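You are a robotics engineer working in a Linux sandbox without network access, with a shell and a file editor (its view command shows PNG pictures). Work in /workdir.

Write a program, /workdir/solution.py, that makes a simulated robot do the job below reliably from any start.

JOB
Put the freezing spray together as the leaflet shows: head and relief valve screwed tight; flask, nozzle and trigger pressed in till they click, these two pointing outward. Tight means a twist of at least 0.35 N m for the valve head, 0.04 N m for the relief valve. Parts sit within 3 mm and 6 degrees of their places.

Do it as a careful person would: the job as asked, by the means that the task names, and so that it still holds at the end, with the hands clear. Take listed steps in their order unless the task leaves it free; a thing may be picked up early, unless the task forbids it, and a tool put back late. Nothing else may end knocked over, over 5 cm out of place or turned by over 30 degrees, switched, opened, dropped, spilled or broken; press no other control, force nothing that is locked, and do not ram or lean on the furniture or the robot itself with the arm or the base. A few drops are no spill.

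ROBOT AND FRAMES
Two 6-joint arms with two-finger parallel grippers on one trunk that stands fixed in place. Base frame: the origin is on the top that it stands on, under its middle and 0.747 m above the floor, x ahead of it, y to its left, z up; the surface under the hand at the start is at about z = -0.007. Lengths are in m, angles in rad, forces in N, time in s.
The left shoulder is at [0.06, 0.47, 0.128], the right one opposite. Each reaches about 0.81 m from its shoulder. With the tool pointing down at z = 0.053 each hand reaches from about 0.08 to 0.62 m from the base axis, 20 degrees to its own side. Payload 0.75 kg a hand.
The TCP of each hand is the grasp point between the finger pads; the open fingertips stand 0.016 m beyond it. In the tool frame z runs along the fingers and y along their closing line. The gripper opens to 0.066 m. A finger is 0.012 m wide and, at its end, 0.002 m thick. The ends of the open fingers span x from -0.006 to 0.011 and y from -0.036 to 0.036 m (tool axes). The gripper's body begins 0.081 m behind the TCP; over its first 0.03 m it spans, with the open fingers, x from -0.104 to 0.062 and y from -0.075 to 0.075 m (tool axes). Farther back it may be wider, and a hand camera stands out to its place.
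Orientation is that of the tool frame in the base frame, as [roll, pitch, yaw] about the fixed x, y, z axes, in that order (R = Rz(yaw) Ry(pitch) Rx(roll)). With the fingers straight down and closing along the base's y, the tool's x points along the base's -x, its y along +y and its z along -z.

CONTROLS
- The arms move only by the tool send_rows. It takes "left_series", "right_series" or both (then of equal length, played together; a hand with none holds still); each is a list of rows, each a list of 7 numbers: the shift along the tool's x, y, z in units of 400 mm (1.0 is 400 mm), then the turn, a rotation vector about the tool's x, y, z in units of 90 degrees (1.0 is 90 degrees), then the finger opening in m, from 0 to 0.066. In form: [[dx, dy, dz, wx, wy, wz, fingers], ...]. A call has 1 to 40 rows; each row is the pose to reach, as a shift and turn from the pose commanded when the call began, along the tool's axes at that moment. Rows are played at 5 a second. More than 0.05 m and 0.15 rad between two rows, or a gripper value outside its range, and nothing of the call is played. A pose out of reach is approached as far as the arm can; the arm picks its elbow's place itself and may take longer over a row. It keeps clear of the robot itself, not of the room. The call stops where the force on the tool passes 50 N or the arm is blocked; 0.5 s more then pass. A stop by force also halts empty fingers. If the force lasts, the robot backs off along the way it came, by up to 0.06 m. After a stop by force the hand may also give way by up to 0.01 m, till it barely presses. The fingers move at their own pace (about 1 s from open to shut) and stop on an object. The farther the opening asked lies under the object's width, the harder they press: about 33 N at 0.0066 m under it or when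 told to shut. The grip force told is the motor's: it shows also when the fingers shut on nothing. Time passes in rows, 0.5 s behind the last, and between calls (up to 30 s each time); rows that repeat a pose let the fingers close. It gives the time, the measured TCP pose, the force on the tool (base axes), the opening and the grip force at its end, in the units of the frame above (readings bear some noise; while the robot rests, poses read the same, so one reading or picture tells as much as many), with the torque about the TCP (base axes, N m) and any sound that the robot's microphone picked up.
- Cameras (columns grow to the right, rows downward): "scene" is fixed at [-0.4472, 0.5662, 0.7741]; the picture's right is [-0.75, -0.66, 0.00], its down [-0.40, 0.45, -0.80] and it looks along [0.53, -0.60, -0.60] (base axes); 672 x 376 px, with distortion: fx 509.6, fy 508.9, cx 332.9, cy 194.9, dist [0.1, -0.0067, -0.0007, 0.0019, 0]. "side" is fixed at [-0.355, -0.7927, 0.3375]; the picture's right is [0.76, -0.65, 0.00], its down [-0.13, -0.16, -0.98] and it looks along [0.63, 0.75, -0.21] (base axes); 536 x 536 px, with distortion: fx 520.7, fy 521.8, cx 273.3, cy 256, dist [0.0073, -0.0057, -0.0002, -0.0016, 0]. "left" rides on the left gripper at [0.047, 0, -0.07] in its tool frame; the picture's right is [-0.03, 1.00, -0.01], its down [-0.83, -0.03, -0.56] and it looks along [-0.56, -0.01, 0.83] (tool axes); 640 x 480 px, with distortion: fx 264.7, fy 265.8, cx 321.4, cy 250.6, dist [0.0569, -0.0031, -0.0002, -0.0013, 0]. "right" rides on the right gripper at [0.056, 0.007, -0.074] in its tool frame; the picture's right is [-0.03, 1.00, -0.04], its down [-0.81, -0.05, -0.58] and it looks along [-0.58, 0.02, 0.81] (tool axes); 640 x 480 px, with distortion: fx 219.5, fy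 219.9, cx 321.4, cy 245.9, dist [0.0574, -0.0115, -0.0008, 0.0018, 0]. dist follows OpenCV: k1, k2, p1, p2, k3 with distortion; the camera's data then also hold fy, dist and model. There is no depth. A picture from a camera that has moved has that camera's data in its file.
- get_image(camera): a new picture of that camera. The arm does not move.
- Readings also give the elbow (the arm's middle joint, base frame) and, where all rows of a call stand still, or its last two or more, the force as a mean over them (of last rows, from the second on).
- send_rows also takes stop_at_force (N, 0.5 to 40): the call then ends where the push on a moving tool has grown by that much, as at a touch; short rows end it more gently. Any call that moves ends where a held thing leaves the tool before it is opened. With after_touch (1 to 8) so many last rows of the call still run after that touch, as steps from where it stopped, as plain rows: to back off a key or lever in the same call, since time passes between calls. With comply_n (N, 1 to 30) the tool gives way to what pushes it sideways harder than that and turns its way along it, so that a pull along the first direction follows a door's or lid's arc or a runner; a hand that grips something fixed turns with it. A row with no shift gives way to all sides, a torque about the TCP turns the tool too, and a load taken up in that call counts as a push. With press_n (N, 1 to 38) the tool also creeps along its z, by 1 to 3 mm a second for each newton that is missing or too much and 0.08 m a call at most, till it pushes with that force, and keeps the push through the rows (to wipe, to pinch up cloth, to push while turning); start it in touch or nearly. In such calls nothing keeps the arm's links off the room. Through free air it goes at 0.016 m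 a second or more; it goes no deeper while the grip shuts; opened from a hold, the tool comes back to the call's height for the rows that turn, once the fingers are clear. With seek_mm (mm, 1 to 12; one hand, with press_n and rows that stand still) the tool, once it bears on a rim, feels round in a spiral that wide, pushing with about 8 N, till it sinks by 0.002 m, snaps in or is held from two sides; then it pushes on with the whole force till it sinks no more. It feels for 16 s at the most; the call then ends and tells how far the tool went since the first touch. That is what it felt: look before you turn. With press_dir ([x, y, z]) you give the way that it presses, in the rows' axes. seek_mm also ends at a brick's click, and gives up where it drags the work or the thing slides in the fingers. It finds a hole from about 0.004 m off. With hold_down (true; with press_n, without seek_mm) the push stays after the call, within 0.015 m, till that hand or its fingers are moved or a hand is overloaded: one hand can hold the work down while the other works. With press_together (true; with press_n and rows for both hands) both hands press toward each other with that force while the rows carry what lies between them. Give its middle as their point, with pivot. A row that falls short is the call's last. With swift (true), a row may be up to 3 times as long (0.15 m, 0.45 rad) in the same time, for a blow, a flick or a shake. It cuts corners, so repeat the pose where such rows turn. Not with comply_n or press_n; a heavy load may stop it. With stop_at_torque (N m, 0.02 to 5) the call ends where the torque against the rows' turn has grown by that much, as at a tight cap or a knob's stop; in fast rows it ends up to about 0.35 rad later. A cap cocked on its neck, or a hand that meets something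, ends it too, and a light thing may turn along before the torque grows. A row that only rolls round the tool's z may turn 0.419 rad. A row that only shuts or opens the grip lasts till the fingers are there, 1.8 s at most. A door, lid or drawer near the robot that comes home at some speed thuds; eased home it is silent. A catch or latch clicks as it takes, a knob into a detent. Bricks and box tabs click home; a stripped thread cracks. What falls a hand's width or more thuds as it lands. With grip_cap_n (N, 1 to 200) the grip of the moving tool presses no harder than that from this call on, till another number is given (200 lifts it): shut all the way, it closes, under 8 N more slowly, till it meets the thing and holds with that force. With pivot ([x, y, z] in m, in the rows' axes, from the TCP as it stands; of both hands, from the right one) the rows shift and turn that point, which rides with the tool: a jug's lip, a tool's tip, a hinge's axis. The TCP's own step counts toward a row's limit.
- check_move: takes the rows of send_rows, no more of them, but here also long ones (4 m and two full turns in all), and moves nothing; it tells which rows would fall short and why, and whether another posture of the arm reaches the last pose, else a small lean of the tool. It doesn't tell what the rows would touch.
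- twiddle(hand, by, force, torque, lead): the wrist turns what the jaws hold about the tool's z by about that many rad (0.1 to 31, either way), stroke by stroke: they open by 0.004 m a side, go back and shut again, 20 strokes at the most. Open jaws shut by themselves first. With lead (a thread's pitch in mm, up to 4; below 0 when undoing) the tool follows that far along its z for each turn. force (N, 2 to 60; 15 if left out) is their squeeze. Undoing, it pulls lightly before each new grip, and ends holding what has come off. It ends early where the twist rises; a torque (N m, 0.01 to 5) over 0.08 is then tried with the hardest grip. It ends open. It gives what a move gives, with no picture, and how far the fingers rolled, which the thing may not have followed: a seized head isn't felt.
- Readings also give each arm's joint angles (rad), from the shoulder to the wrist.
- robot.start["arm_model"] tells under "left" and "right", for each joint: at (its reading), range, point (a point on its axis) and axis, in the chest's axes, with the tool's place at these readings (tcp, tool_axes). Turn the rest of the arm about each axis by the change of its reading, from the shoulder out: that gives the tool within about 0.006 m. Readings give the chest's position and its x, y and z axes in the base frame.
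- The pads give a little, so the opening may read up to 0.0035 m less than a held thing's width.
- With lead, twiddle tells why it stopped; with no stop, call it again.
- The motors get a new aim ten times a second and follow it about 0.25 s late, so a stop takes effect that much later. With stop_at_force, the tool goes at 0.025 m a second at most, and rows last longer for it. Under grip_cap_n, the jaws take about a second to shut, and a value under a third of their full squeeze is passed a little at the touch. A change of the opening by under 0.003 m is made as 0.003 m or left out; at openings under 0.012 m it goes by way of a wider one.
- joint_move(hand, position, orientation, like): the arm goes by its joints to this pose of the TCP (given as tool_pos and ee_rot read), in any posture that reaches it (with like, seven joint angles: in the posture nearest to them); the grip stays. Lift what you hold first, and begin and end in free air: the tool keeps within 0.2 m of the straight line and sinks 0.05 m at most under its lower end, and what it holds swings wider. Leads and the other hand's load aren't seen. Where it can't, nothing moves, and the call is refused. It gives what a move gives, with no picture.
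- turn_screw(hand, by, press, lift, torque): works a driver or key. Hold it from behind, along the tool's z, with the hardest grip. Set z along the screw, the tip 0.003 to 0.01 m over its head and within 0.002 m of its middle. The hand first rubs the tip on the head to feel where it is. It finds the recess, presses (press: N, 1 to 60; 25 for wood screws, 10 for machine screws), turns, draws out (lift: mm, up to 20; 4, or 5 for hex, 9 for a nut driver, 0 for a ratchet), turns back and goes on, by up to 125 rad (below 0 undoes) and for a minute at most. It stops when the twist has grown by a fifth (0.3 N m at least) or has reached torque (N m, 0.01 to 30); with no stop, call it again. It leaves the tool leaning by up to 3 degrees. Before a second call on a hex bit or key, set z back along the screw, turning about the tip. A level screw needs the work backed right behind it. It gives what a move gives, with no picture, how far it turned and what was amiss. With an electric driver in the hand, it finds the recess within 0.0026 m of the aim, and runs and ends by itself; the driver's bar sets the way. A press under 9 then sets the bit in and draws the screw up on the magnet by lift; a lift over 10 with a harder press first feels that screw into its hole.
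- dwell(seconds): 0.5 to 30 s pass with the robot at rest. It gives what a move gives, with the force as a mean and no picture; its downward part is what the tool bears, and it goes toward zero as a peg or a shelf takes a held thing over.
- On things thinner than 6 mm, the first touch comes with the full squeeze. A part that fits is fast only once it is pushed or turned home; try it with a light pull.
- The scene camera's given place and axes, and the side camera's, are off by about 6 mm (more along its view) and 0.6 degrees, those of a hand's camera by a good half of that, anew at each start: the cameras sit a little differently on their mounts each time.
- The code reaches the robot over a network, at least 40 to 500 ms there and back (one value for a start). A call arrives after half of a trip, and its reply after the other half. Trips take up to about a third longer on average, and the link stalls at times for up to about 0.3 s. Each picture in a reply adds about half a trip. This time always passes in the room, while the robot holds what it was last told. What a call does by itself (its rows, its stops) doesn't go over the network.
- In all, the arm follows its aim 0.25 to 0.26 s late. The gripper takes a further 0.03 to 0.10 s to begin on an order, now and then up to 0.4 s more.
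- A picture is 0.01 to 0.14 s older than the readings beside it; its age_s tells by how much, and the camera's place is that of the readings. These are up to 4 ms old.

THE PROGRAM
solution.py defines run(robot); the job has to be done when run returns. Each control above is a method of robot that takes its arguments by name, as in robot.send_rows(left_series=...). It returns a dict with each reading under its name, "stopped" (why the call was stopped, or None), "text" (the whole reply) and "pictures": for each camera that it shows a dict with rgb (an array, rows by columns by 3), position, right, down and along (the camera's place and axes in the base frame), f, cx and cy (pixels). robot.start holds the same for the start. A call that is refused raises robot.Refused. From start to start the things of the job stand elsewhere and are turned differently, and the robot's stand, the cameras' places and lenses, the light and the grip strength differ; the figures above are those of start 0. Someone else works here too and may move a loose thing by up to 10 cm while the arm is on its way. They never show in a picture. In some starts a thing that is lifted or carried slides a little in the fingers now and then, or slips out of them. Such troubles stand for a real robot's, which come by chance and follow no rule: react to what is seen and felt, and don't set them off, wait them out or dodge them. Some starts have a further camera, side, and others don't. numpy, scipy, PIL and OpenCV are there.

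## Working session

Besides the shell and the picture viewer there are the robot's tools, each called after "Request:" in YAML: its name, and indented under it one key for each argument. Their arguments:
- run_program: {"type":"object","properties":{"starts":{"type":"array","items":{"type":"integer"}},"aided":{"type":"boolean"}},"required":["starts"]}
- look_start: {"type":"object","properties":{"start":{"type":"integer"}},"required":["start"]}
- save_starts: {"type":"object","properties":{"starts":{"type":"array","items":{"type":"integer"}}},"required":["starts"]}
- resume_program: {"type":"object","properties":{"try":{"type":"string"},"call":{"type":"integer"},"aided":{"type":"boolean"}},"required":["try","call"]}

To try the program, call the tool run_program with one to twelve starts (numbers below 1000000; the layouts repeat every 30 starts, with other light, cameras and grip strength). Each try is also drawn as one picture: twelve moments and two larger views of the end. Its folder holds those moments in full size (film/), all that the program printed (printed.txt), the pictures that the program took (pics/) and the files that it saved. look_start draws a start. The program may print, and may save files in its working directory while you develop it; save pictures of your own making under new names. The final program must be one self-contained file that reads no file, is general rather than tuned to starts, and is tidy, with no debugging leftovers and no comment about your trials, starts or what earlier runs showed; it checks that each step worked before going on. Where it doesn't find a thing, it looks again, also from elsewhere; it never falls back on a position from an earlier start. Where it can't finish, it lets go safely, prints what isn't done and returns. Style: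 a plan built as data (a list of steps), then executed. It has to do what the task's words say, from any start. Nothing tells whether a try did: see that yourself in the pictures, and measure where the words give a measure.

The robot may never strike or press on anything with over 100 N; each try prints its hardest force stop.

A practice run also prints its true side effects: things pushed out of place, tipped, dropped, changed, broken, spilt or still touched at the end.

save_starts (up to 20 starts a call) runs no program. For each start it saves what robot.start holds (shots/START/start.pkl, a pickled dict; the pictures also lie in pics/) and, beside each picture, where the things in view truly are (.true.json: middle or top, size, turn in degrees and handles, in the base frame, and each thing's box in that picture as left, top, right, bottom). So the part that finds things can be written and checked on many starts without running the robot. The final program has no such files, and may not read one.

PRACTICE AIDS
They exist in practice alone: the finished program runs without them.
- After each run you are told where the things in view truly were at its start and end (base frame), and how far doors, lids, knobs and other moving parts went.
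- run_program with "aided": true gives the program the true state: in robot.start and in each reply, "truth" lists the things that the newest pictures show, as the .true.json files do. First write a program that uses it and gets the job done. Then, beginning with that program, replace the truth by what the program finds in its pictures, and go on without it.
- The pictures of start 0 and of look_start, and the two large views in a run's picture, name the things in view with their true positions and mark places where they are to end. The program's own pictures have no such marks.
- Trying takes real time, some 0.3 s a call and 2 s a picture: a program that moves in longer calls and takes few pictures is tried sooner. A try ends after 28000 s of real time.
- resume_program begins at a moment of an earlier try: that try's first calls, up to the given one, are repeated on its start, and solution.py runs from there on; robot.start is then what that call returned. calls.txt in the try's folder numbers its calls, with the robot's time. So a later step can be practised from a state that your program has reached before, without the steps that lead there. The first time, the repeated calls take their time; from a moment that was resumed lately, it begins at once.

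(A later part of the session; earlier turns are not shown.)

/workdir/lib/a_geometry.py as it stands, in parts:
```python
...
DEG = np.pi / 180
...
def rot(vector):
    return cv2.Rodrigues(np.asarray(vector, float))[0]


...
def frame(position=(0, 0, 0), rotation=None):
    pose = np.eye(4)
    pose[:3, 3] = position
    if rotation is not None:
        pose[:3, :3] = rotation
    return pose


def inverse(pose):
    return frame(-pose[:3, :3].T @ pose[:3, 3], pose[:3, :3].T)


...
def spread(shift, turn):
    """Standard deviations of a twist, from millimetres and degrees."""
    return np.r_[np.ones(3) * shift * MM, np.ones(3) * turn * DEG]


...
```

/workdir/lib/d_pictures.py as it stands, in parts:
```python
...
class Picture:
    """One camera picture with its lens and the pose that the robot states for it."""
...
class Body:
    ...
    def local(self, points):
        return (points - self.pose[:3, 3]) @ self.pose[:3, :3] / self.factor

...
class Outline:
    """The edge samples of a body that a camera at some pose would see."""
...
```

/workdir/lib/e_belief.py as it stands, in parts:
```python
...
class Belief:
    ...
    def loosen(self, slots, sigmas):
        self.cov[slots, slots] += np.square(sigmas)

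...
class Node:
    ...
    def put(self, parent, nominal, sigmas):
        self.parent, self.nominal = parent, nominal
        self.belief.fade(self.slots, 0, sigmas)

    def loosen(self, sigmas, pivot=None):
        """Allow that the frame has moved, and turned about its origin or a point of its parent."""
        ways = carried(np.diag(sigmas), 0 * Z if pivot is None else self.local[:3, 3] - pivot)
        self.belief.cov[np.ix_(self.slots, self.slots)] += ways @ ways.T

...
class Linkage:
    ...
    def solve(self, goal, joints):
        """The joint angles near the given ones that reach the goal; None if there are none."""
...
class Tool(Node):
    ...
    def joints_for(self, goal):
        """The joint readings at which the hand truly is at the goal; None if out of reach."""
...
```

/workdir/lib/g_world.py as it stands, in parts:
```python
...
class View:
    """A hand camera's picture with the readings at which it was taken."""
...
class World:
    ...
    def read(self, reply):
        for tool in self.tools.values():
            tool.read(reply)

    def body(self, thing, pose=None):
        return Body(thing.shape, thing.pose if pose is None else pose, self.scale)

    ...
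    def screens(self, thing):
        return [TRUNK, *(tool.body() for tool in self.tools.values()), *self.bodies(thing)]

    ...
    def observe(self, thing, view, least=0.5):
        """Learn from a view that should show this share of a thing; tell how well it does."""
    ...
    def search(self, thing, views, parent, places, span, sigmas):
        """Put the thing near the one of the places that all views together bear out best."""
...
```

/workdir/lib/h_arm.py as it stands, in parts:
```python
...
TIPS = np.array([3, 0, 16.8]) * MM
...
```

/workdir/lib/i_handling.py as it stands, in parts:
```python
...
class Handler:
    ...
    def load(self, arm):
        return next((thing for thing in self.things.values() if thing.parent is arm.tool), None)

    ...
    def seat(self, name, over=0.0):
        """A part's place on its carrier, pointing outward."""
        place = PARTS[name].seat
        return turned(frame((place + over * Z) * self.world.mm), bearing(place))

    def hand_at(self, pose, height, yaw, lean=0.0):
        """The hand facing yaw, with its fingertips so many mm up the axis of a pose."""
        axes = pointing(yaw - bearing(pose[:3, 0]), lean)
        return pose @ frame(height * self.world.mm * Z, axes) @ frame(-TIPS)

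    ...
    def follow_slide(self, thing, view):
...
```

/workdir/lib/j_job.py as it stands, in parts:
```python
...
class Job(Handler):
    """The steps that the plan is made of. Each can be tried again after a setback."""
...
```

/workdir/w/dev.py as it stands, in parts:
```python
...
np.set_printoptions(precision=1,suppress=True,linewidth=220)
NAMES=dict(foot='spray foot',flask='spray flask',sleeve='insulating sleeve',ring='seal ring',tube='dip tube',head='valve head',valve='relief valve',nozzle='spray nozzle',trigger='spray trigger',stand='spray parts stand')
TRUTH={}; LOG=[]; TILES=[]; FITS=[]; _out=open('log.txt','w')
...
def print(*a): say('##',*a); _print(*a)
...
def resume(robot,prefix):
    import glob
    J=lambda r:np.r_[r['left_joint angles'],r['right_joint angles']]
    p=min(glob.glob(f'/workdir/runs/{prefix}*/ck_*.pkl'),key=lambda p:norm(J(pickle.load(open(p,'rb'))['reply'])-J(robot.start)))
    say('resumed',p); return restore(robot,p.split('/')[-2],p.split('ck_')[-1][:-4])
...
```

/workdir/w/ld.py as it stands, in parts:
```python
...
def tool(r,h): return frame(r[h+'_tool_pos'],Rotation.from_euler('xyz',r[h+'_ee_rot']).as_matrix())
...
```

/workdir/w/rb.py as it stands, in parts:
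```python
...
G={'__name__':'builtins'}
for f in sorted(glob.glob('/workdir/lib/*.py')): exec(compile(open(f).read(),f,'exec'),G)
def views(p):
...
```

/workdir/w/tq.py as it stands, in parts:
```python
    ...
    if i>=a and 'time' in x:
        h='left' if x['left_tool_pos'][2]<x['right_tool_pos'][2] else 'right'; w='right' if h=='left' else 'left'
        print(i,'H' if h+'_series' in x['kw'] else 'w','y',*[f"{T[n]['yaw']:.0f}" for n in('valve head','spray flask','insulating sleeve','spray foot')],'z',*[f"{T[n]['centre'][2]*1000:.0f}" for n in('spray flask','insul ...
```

View /workdir/w/a.png

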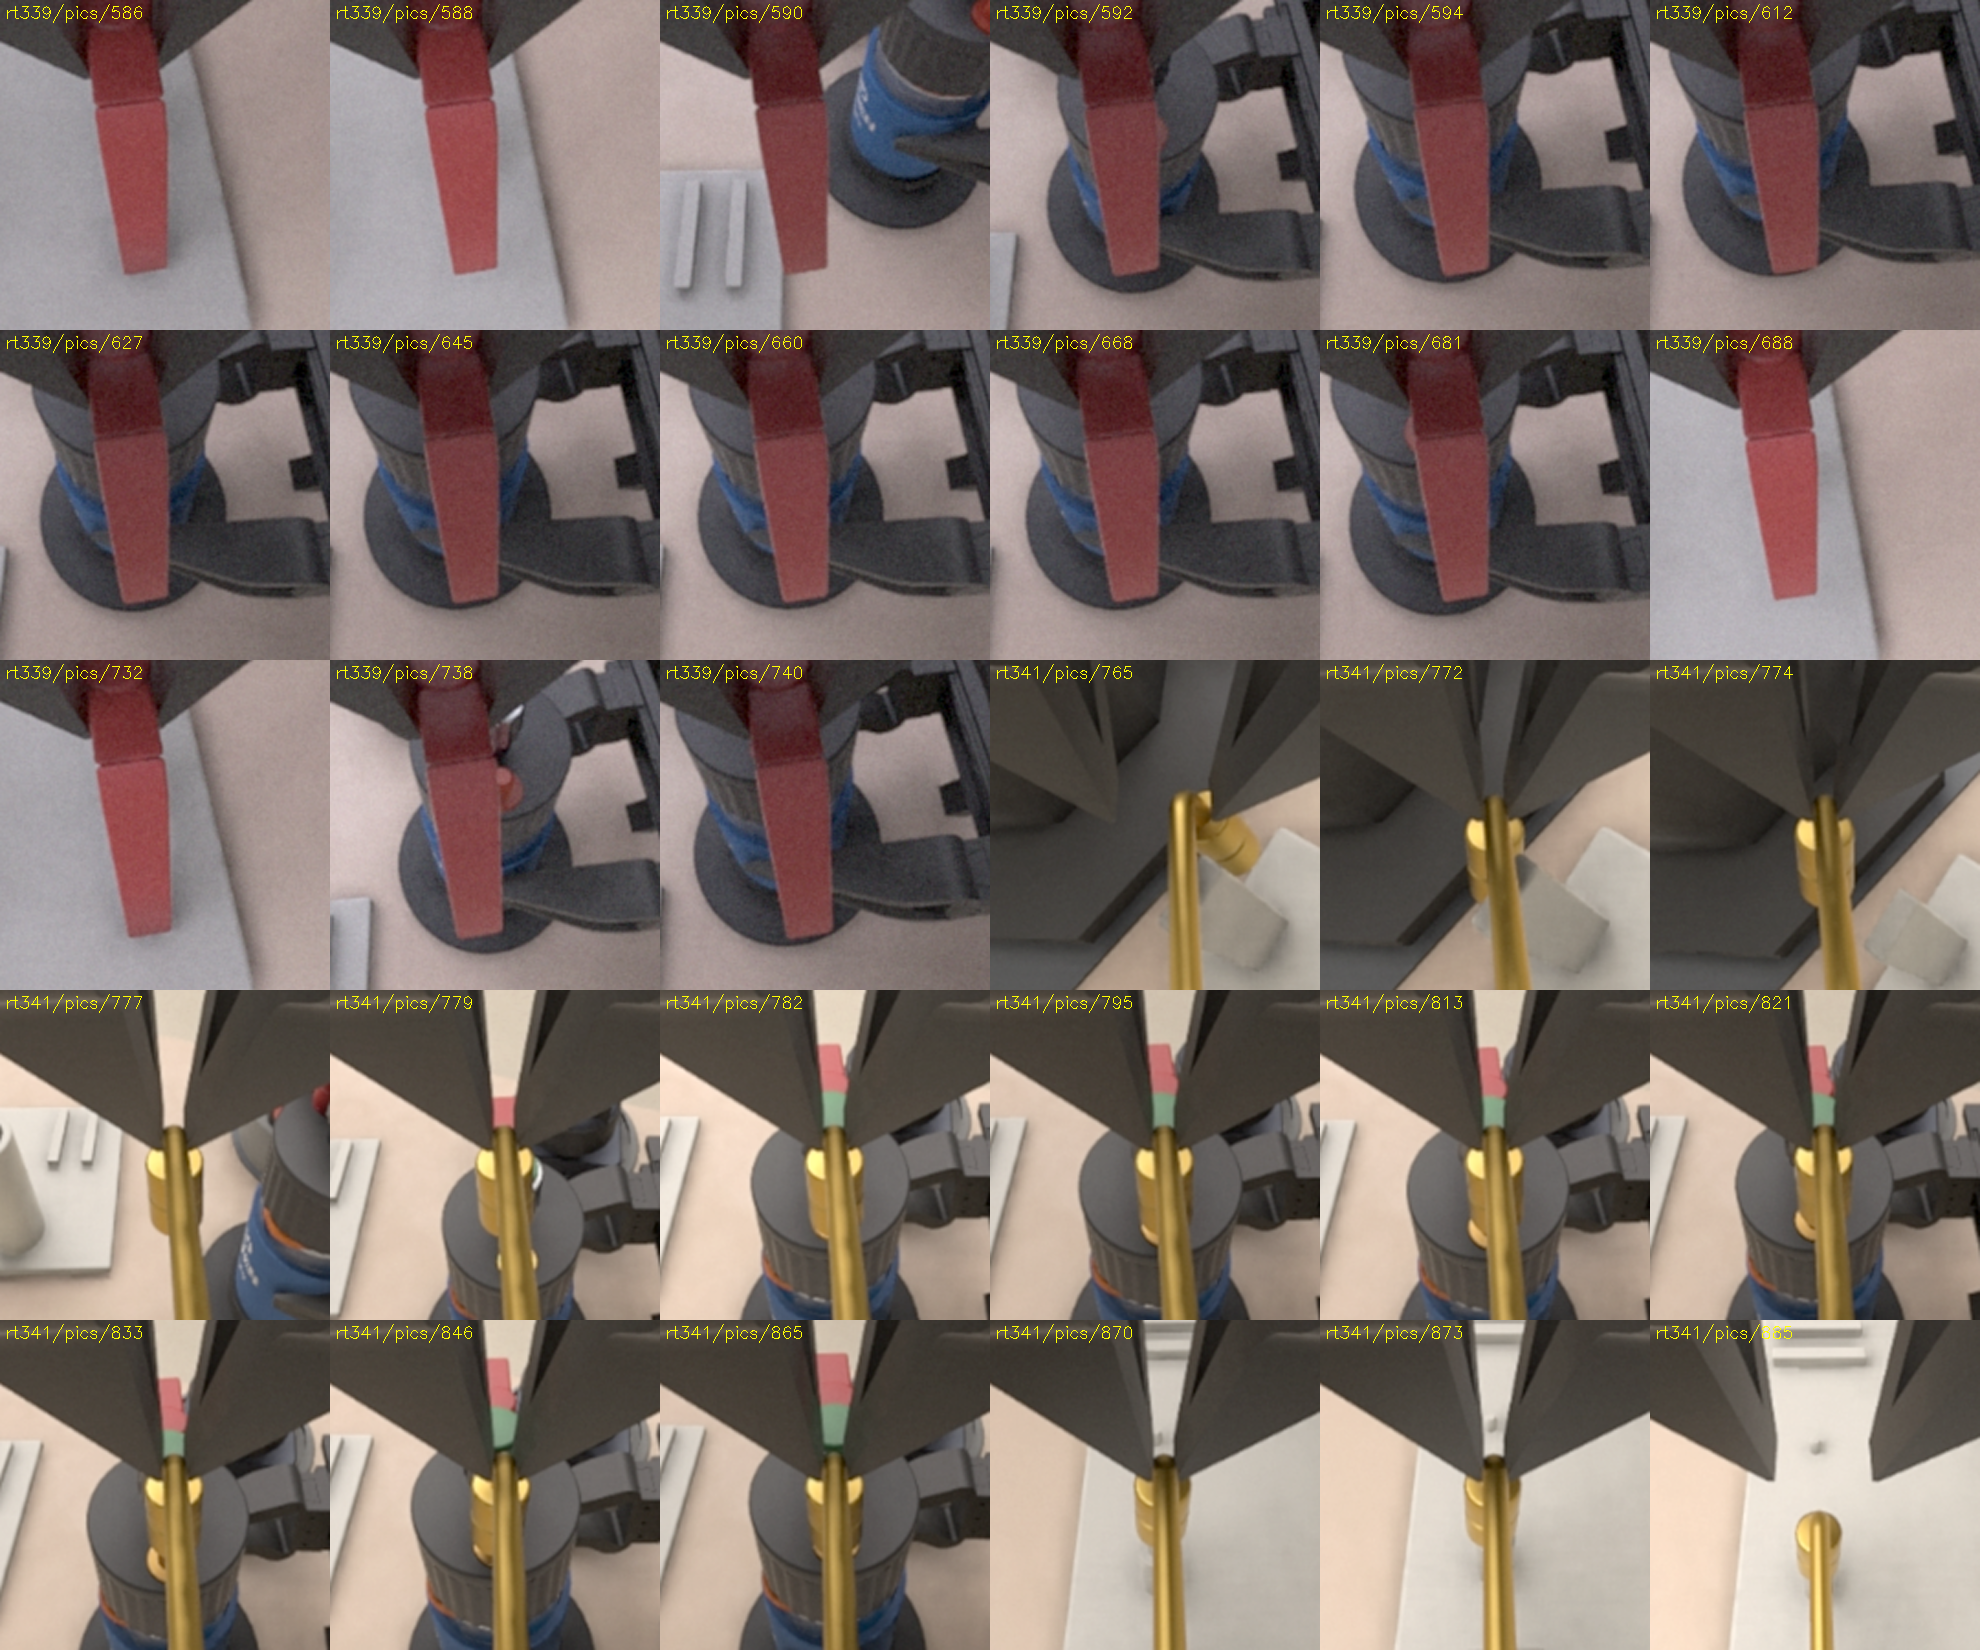

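```bash
cd /workdir && cat lib/f_fitting.py; sed -n 1,175p lib/g_world.py; sed -n 1,95p lib/e_belief.py
```

```text
# ---------------------------------------------------------------- finding a shape in a picture

SCATTER = qmc.Sobol(6, seed=1).random(512)
SCATTER_NORMAL = ndtri(0.005 + 0.99 * SCATTER)


def edge_scores(picture, camera, outline, pivot, twists, level, count=90):
    """How well the outline lies on edges of its colour, for each of many twists about pivot."""
    share = np.cumsum(outline.weights) / outline.weights.sum()
    chosen = np.searchsorted(share, (np.arange(count) + 0.5) / count)
    turns = camera[:3, :3].T @ Rotation.from_rotvec(twists[:, 3:]).as_matrix()
    points = ((outline.points[chosen] - pivot) @ turns.transpose(0, 2, 1)
              + apply(inverse(camera), pivot + twists[:, :3])[:, None])
    pixels = picture.project(points)
    inside = picture.contains(pixels)
    direction = np.round(bearing(outline.normals[chosen].T) / np.pi * 8) % 8
    pixels[..., 1] += direction * picture.size[1]
    scores = np.zeros(inside.shape)
    for colour in set(outline.colour[chosen]):
        mine = outline.colour[chosen] == colour
        scores[:, mine] = remap(picture.edge_maps(colour)[level], pixels[:, mine] / 2 ** level)
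    return (scores * inside).mean(1) / 255


class Fit:
    """Where a picture shows a body, as a twist from where it is expected with some covariance."""

    def __init__(self, picture, camera, body, screens, prior, breadth=1.3):
        self.picture, self.camera, self.body = picture, camera, body
        self.screens, self.prior = screens, prior
        self.twist = np.zeros(6)
        self.support = self.seen = self.length = 0.0
        if self.hunt(breadth):
            self.polish()

    @classmethod
    def best(cls, *setting):
        """The best of a wide search and, unless that is beyond doubt, of narrower ones."""
        fits = []
        for breadth in (1.3, 0.45, 0):
            fits.append(cls(*setting, breadth))
            if not 0.1 < fits[0].support < 0.85:
                break
        return max(fits, key=lambda fit: fit.support - 0.003 * fit.surprise ** 2)

    @property
    def pose(self):
        return nudged(self.body.pose, self.twist)

    def outline(self):
        body = Body(self.body.shape, self.pose, self.body.scale)
        outline = Outline(self.picture, self.camera, body, self.screens)
        self.seen, self.length = len(outline.index) / max(outline.whole, 1), outline.lengths.sum()
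        return outline if len(outline.index) >= 10 and self.length > 30 else None

    def hunt(self, breadth):
        """Try many twists within so many standard deviations, and narrow them down on the best."""
        outline = self.outline()
        if not outline:
            return False
        root = np.linalg.cholesky(self.prior)
        slopes = outline.slopes(self.pose) @ root * np.sqrt(2 / len(outline.index))
        _, sway, ways = np.linalg.svd(slopes, full_matrices=False)
        width, place = sway[0] * breadth, np.zeros(6)
        while width > 1:
            tries = SCATTER_NORMAL * np.minimum(width / (sway + 1e-9), breadth) @ ways
            level = int(np.clip(np.log2(width) - 0.3, 0, 4))
            scores = edge_scores(self.picture, self.camera, outline, self.pose[:3, 3],
                                 tries @ root.T, level)
            scores *= np.exp(-0.004 * norm(place + tries) ** 2)
            order = np.argsort(-scores)[:8]
            close = norm((tries[order] - tries[order[0]]) @ ways.T * sway) < 1.5 * width
            place = place + tries[order[close]].mean(0)
            self.twist, width = root @ place, width * 0.65
            outline = self.outline()
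            if not outline:
                return False
        return True

    def polish(self):
        """Pull the outline onto the nearest edges, and count how much of it they bear out."""
        for reach in (5, 3.5, 2.5, 2, 2):
            outline = self.outline()
            if not outline:
                return
            offsets, strength = self.picture.edge_offsets(outline.pixels, outline.normals, reach)
            trust = ramp(strength, 1.5, 4) * self.colouring(outline, offsets)
            weights = (trust * np.minimum(1, outline.lengths / 5) * (3 / reach) ** 2
                       / (1 + (2.5 * offsets / reach) ** 2) ** 2)
            slopes = outline.slopes(self.pose)
            self.information = slopes.T @ (slopes * weights[:, None])
            self.pull = slopes.T @ (weights * offsets) + self.information @ self.twist
            self.twist = self.prior @ np.linalg.solve(np.eye(6) + self.information @ self.prior,
                                                      self.pull)
        self.support = np.average(trust * ramp(abs(offsets), 1.6, 0.8), weights=outline.weights)

    def colouring(self, outline, offsets):
        """How well the pixels just inside the edges fit the body's colours."""
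        depths = offsets[:, None] - np.array([1, 2, 3])
        rgb = remap(self.picture.rgb,
                    outline.pixels[:, None] + outline.normals[:, None] * depths[..., None])
        fits = np.zeros(len(offsets))
        for colour in set(outline.colour):
            mine = outline.colour == colour
            fits[mine] = self.picture.likeness(colour, rgb[mine]).max(1)
        return fits

    @property
    def surprise(self):
        return np.sqrt(self.twist @ np.linalg.solve(self.prior, self.twist))


# ---------------------------------------------------------------- the scene

TRUNK = Body(TRUNK_SHAPE, np.eye(4))


class Thing(Node):
    """A part of the spray, or the stand. It has no parent while its place is unknown."""

    def __init__(self, belief, name):
        super().__init__(belief)
        self.name, self.held_shape = name, SHAPES[name]

    @property
    def shape(self):
        return self.held_shape if isinstance(self.parent, Tool) else SHAPES[self.name]

    @property
    def crosswise(self):
        """Whether it has fallen over, or lies across the fingers."""
        return self.name in SIDE_HOLDS and abs(self.local[2, 2]) < 0.75

    @property
    def round(self):
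        """Whether it looks the same however it is turned on its base."""
        return self.name not in ("head", "nozzle", "trigger", "stand") and not self.crosswise


class Camera(Node):
    """A hand's camera. The dark grey fingers show how it sits, its exposure and its colour cast."""

    def __init__(self, belief, tool, data):
        picture, hand = Picture(data), tool.body(np.eye(4))
        super().__init__(belief, tool, inverse(tool.stated) @ picture.stated, spread(2.6, 0.2))
        slopes = -carried(self.local_slopes(), -self.local[:3, 3])
        prior = slopes @ belief.cov @ slopes.T + np.diag(spread(0.15, 0.1) ** 2)
        fit = Fit(picture, self.local, hand, (), prior)
        if fit.support > 0.6:
            belief.update(slopes, prior, fit.information, fit.pull)
        points = np.vstack([(solid.points + solid.points.mean(0)) / 2
                            for solid in hand.shape.solids if solid.colour == "black"])
        rgb = remap(picture.rgb, picture.project(apply(inverse(self.local), hand.world(points))))
        grey = rgb[rgb.sum(1) <= np.percentile(rgb.sum(1), 70)].mean(0) + 1
        exposure = grey.mean() / np.clip(grey.mean(), 15, 38)
        self.cast = exposure * np.clip(grey / grey.mean(), 0.8, 1.2)


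class View:
    """A hand camera's picture with the readings at which it was taken."""

    def __init__(self, camera, reply, data):
        self.camera, self.reply, self.picture = camera, reply, Picture(data, camera.cast)

    def colours(self, points):
        pixels = self.picture.project(apply(inverse(self.camera.pose), points))
        return remap(self.picture.rgb, pixels)


class World:
    """The places of the things and of the hands, kept up to date from the hands' pictures."""

    SIGHT = 0.42

    def __init__(self, start):
        self.belief = belief = Belief()
        self.size = belief.add([0.04])
        self.table = Node(belief, None, frame(-0.005 * Z))
        self.things = {name: Thing(belief, name) for name in SHAPES}
        self.tools = {side: Tool(belief, side, start) for side in ("left", "right")}
        self.cameras = {side: Camera(belief, tool, start["pictures"][side])
                        for side, tool in self.tools.items()}

    @property
    def scale(self):
        return 0.97 * np.exp(self.belief.mean[self.size[0]])

    @property
    def mm(self):
        """A millimetre of the shapes, in metres."""
        return self.scale * MM

    def read(self, reply):
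        for tool in self.tools.values():
            tool.read(reply)

    def body(self, thing, pose=None):
        return Body(thing.shape, thing.pose if pose is None else pose, self.scale)

    def bodies(self, *but):
        return [self.body(thing) for thing in self.things.values()
                if thing.parent and thing not in but]

    def screens(self, thing):
        return [TRUNK, *(tool.body() for tool in self.tools.values()), *self.bodies(thing)]

    def patch(self, view, camera, body, slack=0.0):
        """The pixels round a body; none if it is out of sight."""
        middle = apply(inverse(camera), body.world(body.shape.middle))
        reach = (view.picture.focal[0] * (body.shape.radius * body.scale * MM + slack) / middle[2]
                 if middle[2] > 0.01 and norm(middle) < self.SIGHT else 0)
        (left, top), (right, bottom) = (np.clip(view.picture.project(middle) + side, 0, 2000)
                                        .astype(int) for side in (-reach, reach))
        return view.picture.rgb[top:bottom, left:right]

    def fit(self, thing, view):
        """Fit the thing's outline near where it is believed to be; None if it is out of sight."""
        self.read(view.reply)
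        camera, body = view.camera, self.body(thing)
        if not self.patch(view, camera.pose, body).size:
            return None
        ray = body.pose[:3, 3] - camera.pose[:3, 3]
        slopes = thing.slopes() - carried(camera.slopes(), ray)
        slopes[:3, self.size[0]] -= ray
        prior = slopes @ self.belief.cov @ slopes.T + self.model_error(body, ray)
        fit = Fit.best(view.picture, camera.pose, body, self.screens(thing), prior)
        fit.slopes = slopes
        return fit

    @staticmethod
    def model_error(body, ray):
        """What a fit may be off by because the shape and its blurred edges are not quite true."""
        blur = np.hypot(0.1, 0.7 * norm(ray))
        error = np.diag(spread(blur, blur / body.shape.radius / DEG) ** 2)
        error[:3, :3] += np.outer(ray, ray) * (blur / body.shape.radius) ** 2
        return error

    def observe(self, thing, view, least=0.5):
        """Learn from a view that should show this share of a thing; tell how well it does."""
        fit = self.fit(thing, view)
        if not fit or fit.seen < least or fit.length < 30:
            return 0.0
        if fit.support > 0.5:
            self.belief.update(fit.slopes, fit.prior, fit.information, fit.pull)
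        return fit.support - 0.5

    def choose_shape(self, thing, view, shapes):
        """Give a held thing the one of some shapes that a view bears out best."""
        supports = []
        for shape in shapes:
            thing.held_shape = shape
            supports.append(self.fit(thing, view).support)
        thing.held_shape = shapes[np.argmax(supports)]

    def lead(self, thing, view, places, span):
        """The pose within span of any of the places that a view bears out best, and how well."""
        self.read(view.reply)
        camera, screens = view.camera.pose, self.screens(thing)
        twists, found = (2 * SCATTER[:256] - 1) * span, []
        for place in places:
            body = self.body(thing, place)
            patch = self.patch(view, camera, body, span[0])[::2, ::2]
            if not all(view.picture.likeness(colour, patch).sum() > 1
                       for colour in set(thing.shape.colours) - {"rough"}):
                continue
            outline = Outline(view.picture, camera, body, screens)
            if len(outline.index) > max(0.5 * outline.whole, 10):
                scores = edge_scores(view.picture, camera, outline, place[:3, 3], twists, 2)
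                found.append((scores.max(), nudged(place, twists[scores.argmax()])))
        prior = np.diag(np.clip(span, spread([3, 3, 6], [2, 2, 0.1]), spread([3, 3, 6], 8)) ** 2)
        fits = [Fit(view.picture, camera, self.body(thing, pose), screens, prior)
                for _, pose in sorted(found, key=lambda item: -item[0])[:6]]
        return max([(fit.support * ramp(fit.seen, 0, 0.7), fit.body.pose) for fit in fits],
                   key=lambda item: item[0], default=(0.0, None))

    def lookalikes(self, thing, pose):
        """A pose, and for the nozzle also the reversed one, in which its barrel looks the same."""
        return [pose] + [pose @ frame(61 * self.mm * X, rot(np.pi * Z))] * (thing.name == "nozzle")

    def search(self, thing, views, parent, places, span, sigmas):
        """Put the thing near the one of the places that all views together bear out best."""
        leads = [self.lead(thing, view, places, span) for view in views]
        before = self.belief.copy()
        best = 0.22, thing.parent, thing.nominal, before
        for i in np.argsort([-score for score, _ in leads])[:4]:


# ---------------------------------------------------------------- what is known, and how well

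class Belief:
    """A Kalman filter over small corrections to poses, joint readings and the things' size."""

    def __init__(self):
        self.mean, self.cov = np.zeros(0), np.zeros((0, 0))

    def add(self, sigmas):
        slots = len(self.mean) + np.arange(len(sigmas))
        self.mean, self.cov = (np.pad(v, (0, len(sigmas))) for v in (self.mean, self.cov))
        self.loosen(slots, sigmas)
        return slots

    def copy(self):
        return self.mean.copy(), self.cov.copy()

    def restore(self, copy):
        self.mean, self.cov = copy[0].copy(), copy[1].copy()

    def loosen(self, slots, sigmas):
        self.cov[slots, slots] += np.square(sigmas)

    def fade(self, slots, keep, sigmas):
        """Keep only this share of what is known about some corrections."""
        self.mean[slots] *= keep
        self.cov[slots] *= keep
        self.cov[:, slots] *= keep
        self.loosen(slots, np.sqrt(1 - keep ** 2) * sigmas)

    def update(self, slopes, prior, information, pull):
        gain = self.cov @ slopes.T @ np.linalg.inv(np.eye(len(pull)) + information @ prior)
        self.mean += gain @ pull
        self.cov -= gain @ information @ slopes @ self.cov
        self.cov = (self.cov + self.cov.T) / 2


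class Node:
    """An uncertain frame that rides on another one, or on the base frame."""

    def __init__(self, belief, parent=None, nominal=np.eye(4), sigmas=np.zeros(6)):
        self.belief, self.slots = belief, belief.add(sigmas)
        self.parent, self.nominal = parent, nominal

    def put(self, parent, nominal, sigmas):
        self.parent, self.nominal = parent, nominal
        self.belief.fade(self.slots, 0, sigmas)

    def loosen(self, sigmas, pivot=None):
        """Allow that the frame has moved, and turned about its origin or a point of its parent."""
        ways = carried(np.diag(sigmas), 0 * Z if pivot is None else self.local[:3, 3] - pivot)
        self.belief.cov[np.ix_(self.slots, self.slots)] += ways @ ways.T

    def tie(self, local, sigmas):
        """Take it as known, to within these sigmas, that the frame lies here on its parent."""
        slopes, information = self.local_slopes(), np.diag(sigmas ** -2.0)
        self.belief.update(slopes, slopes @ self.belief.cov @ slopes.T, information,
                           information @ twist_between(self.local, local))

    @property
    def local(self):
        return nudged(self.nominal, self.belief.mean[self.slots])

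    @property
    def pose(self):
        return self.parent.pose @ self.local if self.parent else self.local

    def local_slopes(self):
        return np.eye(len(self.belief.mean))[self.slots]

    def slopes(self):
        """This frame's twist for each unit of each correction."""
        if not self.parent:
            return self.local_slopes()
        turn = self.parent.pose[:3, :3]
        return (carried(self.parent.slopes(), turn @ self.local[:3, 3])
                + np.kron(np.eye(2), turn) @ self.local_slopes())


JOINTS = [0, 1, 3, 4, 5, 6]


class Linkage:
    """An arm's kinematics as the motors know them."""

    def __init__(self, model, chest):
        self.rest, self.limits, points, axes = (np.array(model[key], float)[JOINTS]
                                                for key in ("at", "range", "point", "axis"))
        self.points, self.axes = points + chest, unit(axes)
        turn = Rotation.from_matrix(np.transpose(model["tool_axes"])).as_matrix()
        self.tool = frame(np.add(model["tcp"], chest), turn)

    def forward(self, joints):
```

Request:
save_starts:
  starts: [339,341,343,353,356]

```text
shots/339: start.pkl, pics/000_scene.true.json, pics/000_right.true.json, pics/000_left.true.json, pics/000_side.true.json
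shots/341: start.pkl, pics/000_scene.true.json, pics/000_right.true.json, pics/000_left.true.json, pics/000_side.true.json
shots/343: start.pkl, pics/000_scene.true.json, pics/000_right.true.json, pics/000_left.true.json, pics/000_side.true.json
shots/353: start.pkl, pics/000_scene.true.json, pics/000_right.true.json, pics/000_left.true.json, pics/000_side.true.json
shots/356: start.pkl, pics/000_scene.true.json, pics/000_right.true.json, pics/000_left.true.json, pics/000_side.true.json
```

```bash
cd /workdir && export OMP_NUM_THREADS=1 OPENBLAS_NUM_THREADS=1; cat > w/ih.py <<'E'
import glob,os,sys,json,pickle
for f in sorted(glob.glob('/workdir/lib/*.py')): exec(compile(open(f).read(),f,'exec'))
np.set_printoptions(precision=1,suppress=True,linewidth=200); T=[]
def F(r): return [int(os.path.basename(f).split('_')[0]) for f in sorted(glob.glob(f'/workdir/runs/097_start{r}/pics/*.png'),key=lambda f:int(os.path.basename(f).split('_')[0]))]
for r,N,yaw,tips in[(343,[599,601,605,607],np.pi,28),(356,[979,981,984,986],0,28),(341,[772,774,777,779],np.pi,28),(353,F(353)[-10:-6],np.pi,28),(339,[785,787,789,791],np.pi,23.5)]:
    st=pickle.load(open(f'/workdir/shots/{r}/start.pkl','rb'))
    class R: start=st
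    for sig in(spread(1,[1,2,1.5]),spread([2,1,2],[6,5,2]),spread([4,1,4],[10,10,3])):
        j=Job(R); a=j.arms[1]; w=j.world; rep=dict(st,right_opening=.0044); w.read(rep); t=j.things['nozzle']
        tr=[k for f in glob.glob(f'/workdir/shots/{r}/**/*.true.json',recursive=True) for k in (lambda d:d if isinstance(d,list) else d['things'])(json.load(open(f))) if k['name']=='spray parts stand']
        w.belief.mean[w.size[0]]=np.log(tr[0]['size'][0]/.22/.97); w.belief.cov[w.size[0],w.size[0]]=.004**2
        t.put(a.tool,inverse(j.hand_at(np.eye(4),tips,yaw)),spread(1,[1,2,1.5]))
        if sig[0]>.001: t.loosen(sig,TIPS)
        j.shown=0; o=[]
        for n in N:
            p=f'/workdir/runs/097_start{r}/pics/{n}_right'; v=View(w.cameras['right'],rep,dict(json.load(open(p+'.json')),rgb=cv2.imread(p+'.png')[...,::-1]))
            fit=w.fit(t,v)
            if not(fit and j.shown>0 and fit.support>.38+j.shown and fit.surprise<1.5): j.follow_slide(t,v)
            o.append(f'{fit.support:.2f}/{j.shown+.5:.2f}')
        print(r,*o,(t.local[:3,3]-TIPS)*1000,t.local[:2,2]/DEG)
        ol=Outline(v.picture,v.camera.pose,w.body(t),w.screens(t)); s=3; c=np.array([320,200 if yaw else 250])
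        im=cv2.warpAffine(cv2.imread(p+'.png'),np.array([[s,0,120-s*c[0]],[0,s,270-s*c[1]]],float),(240,540),flags=cv2.INTER_CUBIC)
        for u in ol.pixels: cv2.circle(im,tuple(int(x) for x in((u-c)*s+[120,270])*8),8,(255,255,0),-1,cv2.LINE_AA,3)
        T.append(im[::-1,::-1])
T.append(T[0]*0); cv2.imwrite('/workdir/w/a.png',np.vstack([np.hstack(T[:8]),np.hstack(T[8:])]))
E
time python w/ih.py
```

```text
343 0.82/0.81 0.82/0.81 0.85/0.81 0.85/0.81 [ 0.   0.  26.9] [-0.8  0.4]
343 0.85/0.85 0.90/0.85 0.91/0.85 0.93/0.85 [ 0.8 -2.5 27.6] [-1.9  5.1]
343 0.84/0.86 0.91/0.86 0.92/0.86 0.89/0.91 [ 1.1 -2.6 28.2] [-2.6  5.3]
356 0.93/0.95 0.96/0.95 0.93/0.95 0.92/0.95 [-2.4  0.1 25.8] [2.9 0.1]
356 0.93/0.94 0.95/0.94 0.94/0.94 0.94/0.94 [-2.8  0.1 26.5] [ 4.4 -0.1]
356 0.93/0.92 0.93/0.92 0.96/0.92 0.95/0.92 [-2.9  0.1 26.7] [ 4.7 -0.2]
341 0.56/0.57 0.53/0.57 0.64/0.57 0.54/0.57 [ 2.2 -0.2 26.3] [-4.   0.8]
341 0.87/0.86 0.89/0.91 0.99/0.91 0.85/0.91 [ 8.8 -2.1 29. ] [-16.1   4.1]
341 0.89/0.90 0.92/0.90 0.98/0.90 0.85/0.90 [ 8.7 -2.1 29.4] [-16.   4.]
353 0.88/0.89 0.90/0.89 0.92/0.89 0.89/0.89 [ 0.5 -0.  24.4] [-1.5 -0.3]
353 0.89/0.89 0.90/0.89 0.91/0.89 0.89/0.89 [ 0.5 -0.  23.7] [-1.3 -0.3]
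353 0.90/0.90 0.93/0.90 0.93/0.90 0.90/0.90 [-0.3 -0.2 22.1] [0.1 0.4]
339 0.91/0.91 0.93/0.91 0.90/0.91 0.88/0.91 [-0.1 -0.6 22.3] [-0.   1.1]
339 0.90/0.91 0.93/0.91 0.90/0.91 0.88/0.91 [-0.  -0.6 22.2] [-0.1  1.3]
339 0.91/0.91 0.93/0.91 0.90/0.91 0.88/0.91 [-0.  -0.6 22.1] [-0.   1.3]
real	0m11.892s
user	0m11.007s
sys	0m0.733s
```

View /workdir/w/a.png

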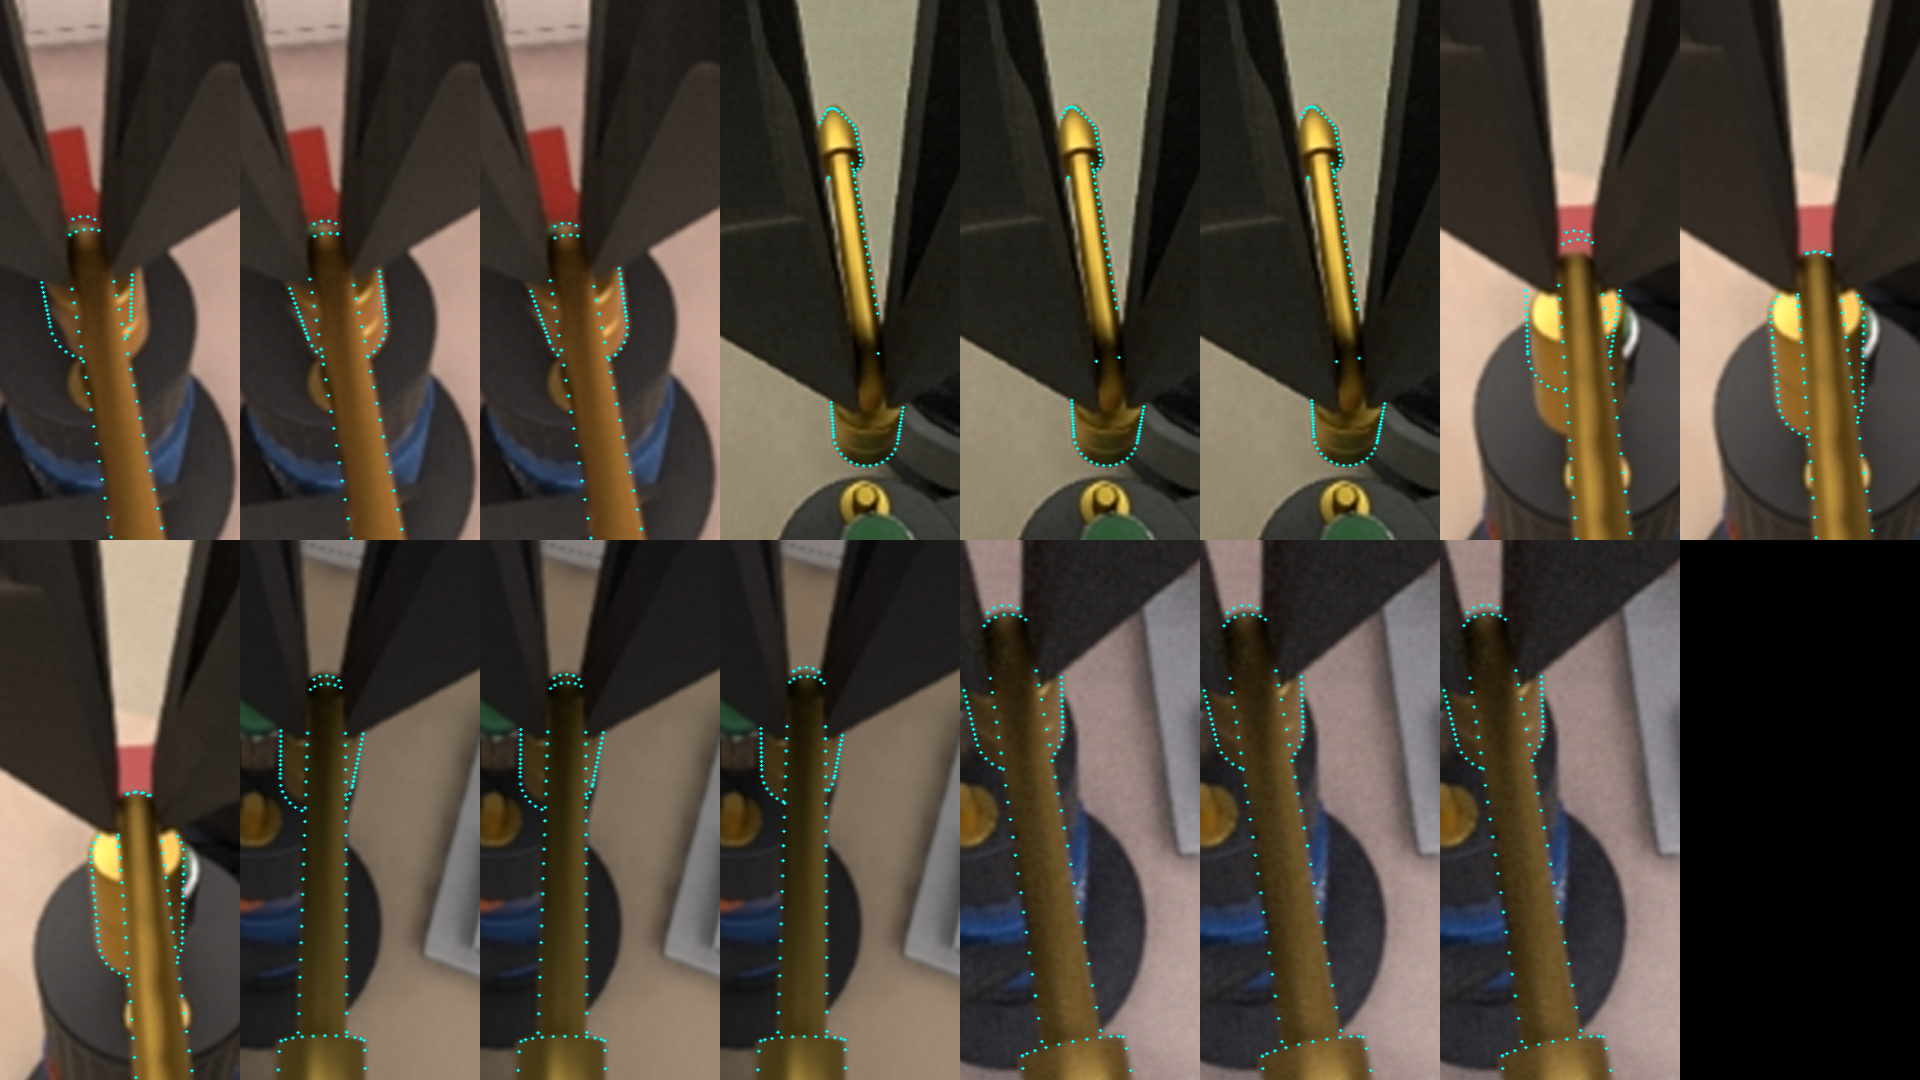

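```bash
cd /workdir && export OMP_NUM_THREADS=1 OPENBLAS_NUM_THREADS=1; sed -n 128,160p lib/e_belief.py; cat > w/ij.py <<'E'
import glob,os,sys,json,pickle
for f in sorted(glob.glob('/workdir/lib/*.py')): exec(compile(open(f).read(),f,'exec'))
np.set_printoptions(precision=1,suppress=True,linewidth=200); T=[]
for r,name,N,yaw,tips,H in[(356,'nozzle',[984,986,988,998,1008,1018,1029,1038,1056],0,28,(.126,-.012,.13,-152)),(339,'trigger',[590,592,594,612,627,645,660,668,681],np.pi,5,(.122,.028,.128,-170))]:
    st=pickle.load(open(f'/workdir/shots/{r}/start.pkl','rb'))
    class R: start=st
    j=Job(R); a=j.arms[1]; w=j.world; t=j.things[name]; h=j.things['head']; loc=inverse(a.tool.stated)@Picture(st['pictures']['right']).stated
    tr=[k for f in glob.glob(f'/workdir/shots/{r}/**/*.true.json',recursive=True) for k in (lambda d:d if isinstance(d,list) else d['things'])(json.load(open(f))) if k['name']=='spray parts stand']
    w.belief.mean[w.size[0]]=np.log(tr[0]['size'][0]/.22/.97); w.belief.cov[w.size[0],w.size[0]]=.004**2
    t.put(a.tool,inverse(j.hand_at(np.eye(4),tips,yaw)),spread(1,[1,2,1.5])); t.loosen(spread([2,1,2],[6,5,2]),TIPS); j.shown=0
    for n in N:
        p=f'/workdir/runs/097_start{r}/pics/{n}_right'; d=dict(json.load(open(p+'.json')),rgb=cv2.imread(p+'.png')[...,::-1]); P=Picture(d).stated@inverse(loc)
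        q=a.tool.linkage.solve(P,a.tool.joints_for(P))
        rep={**st,'right_opening':.0044 if name=='nozzle' else .012,'right_tool_pos':P[:3,3],'right_ee_rot':Rotation.from_matrix(P[:3,:3]).as_euler('xyz'),'right_joint angles':np.insert(q,2,0)}
        v=View(w.cameras['right'],rep,d); w.read(rep)
        if n==N[0]:
            print(w.search(h,[v],w.table,[frame([H[0]+x,H[1]+y,H[2]-.023+z],rot(H[3]*DEG*Z)) for x in(-.012,0,.012) for y in(-.012,0,.012) for z in(-.006,.006)],spread([7,7,5],[3,3,8]),spread(4,3)))
            for k in('valve','trigger')[:1+(name=='nozzle')]: j.things[k].put(h,j.seat(k),spread(.3,[.5,.5,2]))
        fit=w.fit(t,v)
        if not(fit and j.shown>0 and fit.support>.38+j.shown and fit.surprise<1.5): j.follow_slide(t,v)
        h.loosen(spread(.7,.2)); m=[w.observe(x,v,.2) for x in j.things.values() if x is h or x.parent is h]
        L=inverse(h.pose)@t.pose; print(r,n,np.array(m)*10,(L-j.seat(name))[:3,3]*1000,L[:2,2]/DEG,(t.local[:3,3]-TIPS)*1000,t.local[:2,2]/DEG)
        s=3; c=np.array([320,200]); im=cv2.warpAffine(cv2.imread(p+'.png'),np.array([[s,0,160-s*c[0]],[0,s,240-s*c[1]]],float),(320,440),flags=cv2.INTER_CUBIC)
        for x in j.things.values():
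            if x.parent:
                for u in Outline(v.picture,v.camera.pose,w.body(x),w.screens(x)).pixels: cv2.circle(im,tuple(int(x) for x in((u-c)*s+[160,240])*8),8,(255,255,0),-1,cv2.LINE_AA,3)
        if n in N[:6]: T.append(im[::-1,::-1])
cv2.imwrite('/workdir/w/a.png',np.vstack([np.hstack(T[:6]),np.hstack(T[6:])]))
E
time python w/ij.py
```

```text
        mount = Node(belief, None, frame(self.shoulder), spread(8, 0.4))
        super().__init__(belief, mount, sigmas=self.DRIFT)
        self.errors = belief.add([0.03] * 6 + [0.02] * 2)
        self.joints = self.linkage.rest
        self.read(start)

    def read(self, reply):
        joints = np.array(reply[self.side + "_joint angles"])[JOINTS]
        self.belief.fade(self.slots, np.exp(-norm(joints - self.joints)), self.DRIFT)
        self.joints, self.opening = joints, reply[self.side + "_opening"]
        self.stated = frame(reply[self.side + "_tool_pos"],
                            Rotation.from_euler("xyz", reply[self.side + "_ee_rot"]).as_matrix())
        pose, self.jacobian = self.linkage.forward(joints)
        self.rounding = inverse(pose) @ self.stated

    @staticmethod
    def error_model(jacobian):
        """Each joint is off by a constant; shoulder and elbow also bend with their lever."""
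        return np.c_[np.eye(6), np.diag(jacobian[2])[:, 1:3]]

    def true_joints(self):
        return self.joints + self.error_model(self.jacobian) @ self.belief.mean[self.errors]

    @property
    def local(self):
        pose = self.linkage.forward(self.true_joints())[0] @ self.rounding
        return nudged(shifted(pose, -self.shoulder), self.belief.mean[self.slots])

    def local_slopes(self):
        slopes = super().local_slopes()
        jacobian = self.linkage.forward(self.true_joints())[1]
        slopes[:, self.errors] = jacobian @ self.error_model(self.jacobian)
        return slopes
False
356 984 [0. 0. 0.] [144.8 -63.6 123.5] [ 0.6 -0.8] [-3.   0.1 27.1] [5.7 2.3]
356 986 [0. 0. 0.] [ 96.1 -19.8 139.2] [ 0.8 -0.7] [-3.   0.1 27.1] [5.7 2.3]
356 988 [0. 0. 0.] [ 98.  -19.9 115. ] [ 1.1 -0.4] [-3.   0.1 27.1] [5.7 2.3]
356 998 [0. 0. 0.] [ 98.7 -16.4 109. ] [ 0.8 -1.1] [-3.   0.1 27.1] [5.7 2.3]
356 1008 [0. 0. 0.] [ 98.  -16.7 113.4] [ 0.7 -1.4] [-3.   0.1 27.1] [5.7 2.3]
356 1018 [0. 0. 0.] [ 98.2 -19.1 107.6] [ 0.4 -1.2] [-3.   0.1 27.1] [5.7 2.3]
356 1029 [0. 0. 0.] [ 99.2 -17.2 108.6] [ 0.2 -1.3] [-3.   0.1 27.1] [5.7 2.3]
356 1038 [0. 0. 0.] [ 98.8 -19.6 108.7] [ 0.3 -1.1] [-3.   0.1 27.1] [5.7 2.3]
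356 1056 [0. 0. 0.] [ 97.7 -16.  111.5] [ 0.2 -1.5] [-3.   0.1 27.1] [5.7 2.3]
True
339 590 [3.6 0. ] [-23.2  62.8  25.6] [-1.8  1.3] [0.4 0.  2.6] [ 2.7 -0.1]
339 592 [3.2 0. ] [ 0.8  9.  45.4] [-1.2  1.1] [0.4 0.  2.6] [ 2.7 -0.1]
339 594 [3.1 2.2] [-1.8  0.2 19.2] [-1.8  0.7] [1.4 0.1 1.3] [ 3.4 -0.2]
339 612 [3.3 2.3] [-1.2 -0.2 18. ] [-0.5  0.8] [1.4 0.1 1.3] [ 3.4 -0.2]
339 627 [3.3 3.3] [-0.4  2.3 20.9] [-0.9  0.5] [1.4 0.1 1.3] [ 3.4 -0.2]
339 645 [3. 3.] [-0.7 -0.5 19.1] [-0.5  0.5] [1.4 0.1 1.3] [ 3.4 -0.2]
339 660 [3.3 2.9] [-0.6  1.4 21.7] [-0.4  0.5] [1.4 0.1 1.3] [ 3.4 -0.2]
339 668 [3.5 2.8] [-0.7  0.8 22.9] [-0.5  0.7] [1.4 0.1 1.3] [ 3.4 -0.2]
339 681 [2.8 2.9] [ 0.1 -3.1 21.5] [-0.9  0.4] [1.4 0.1 1.3] [ 3.4 -0.2]
real	0m9.152s
user	0m8.848s
sys	0m0.272s
```

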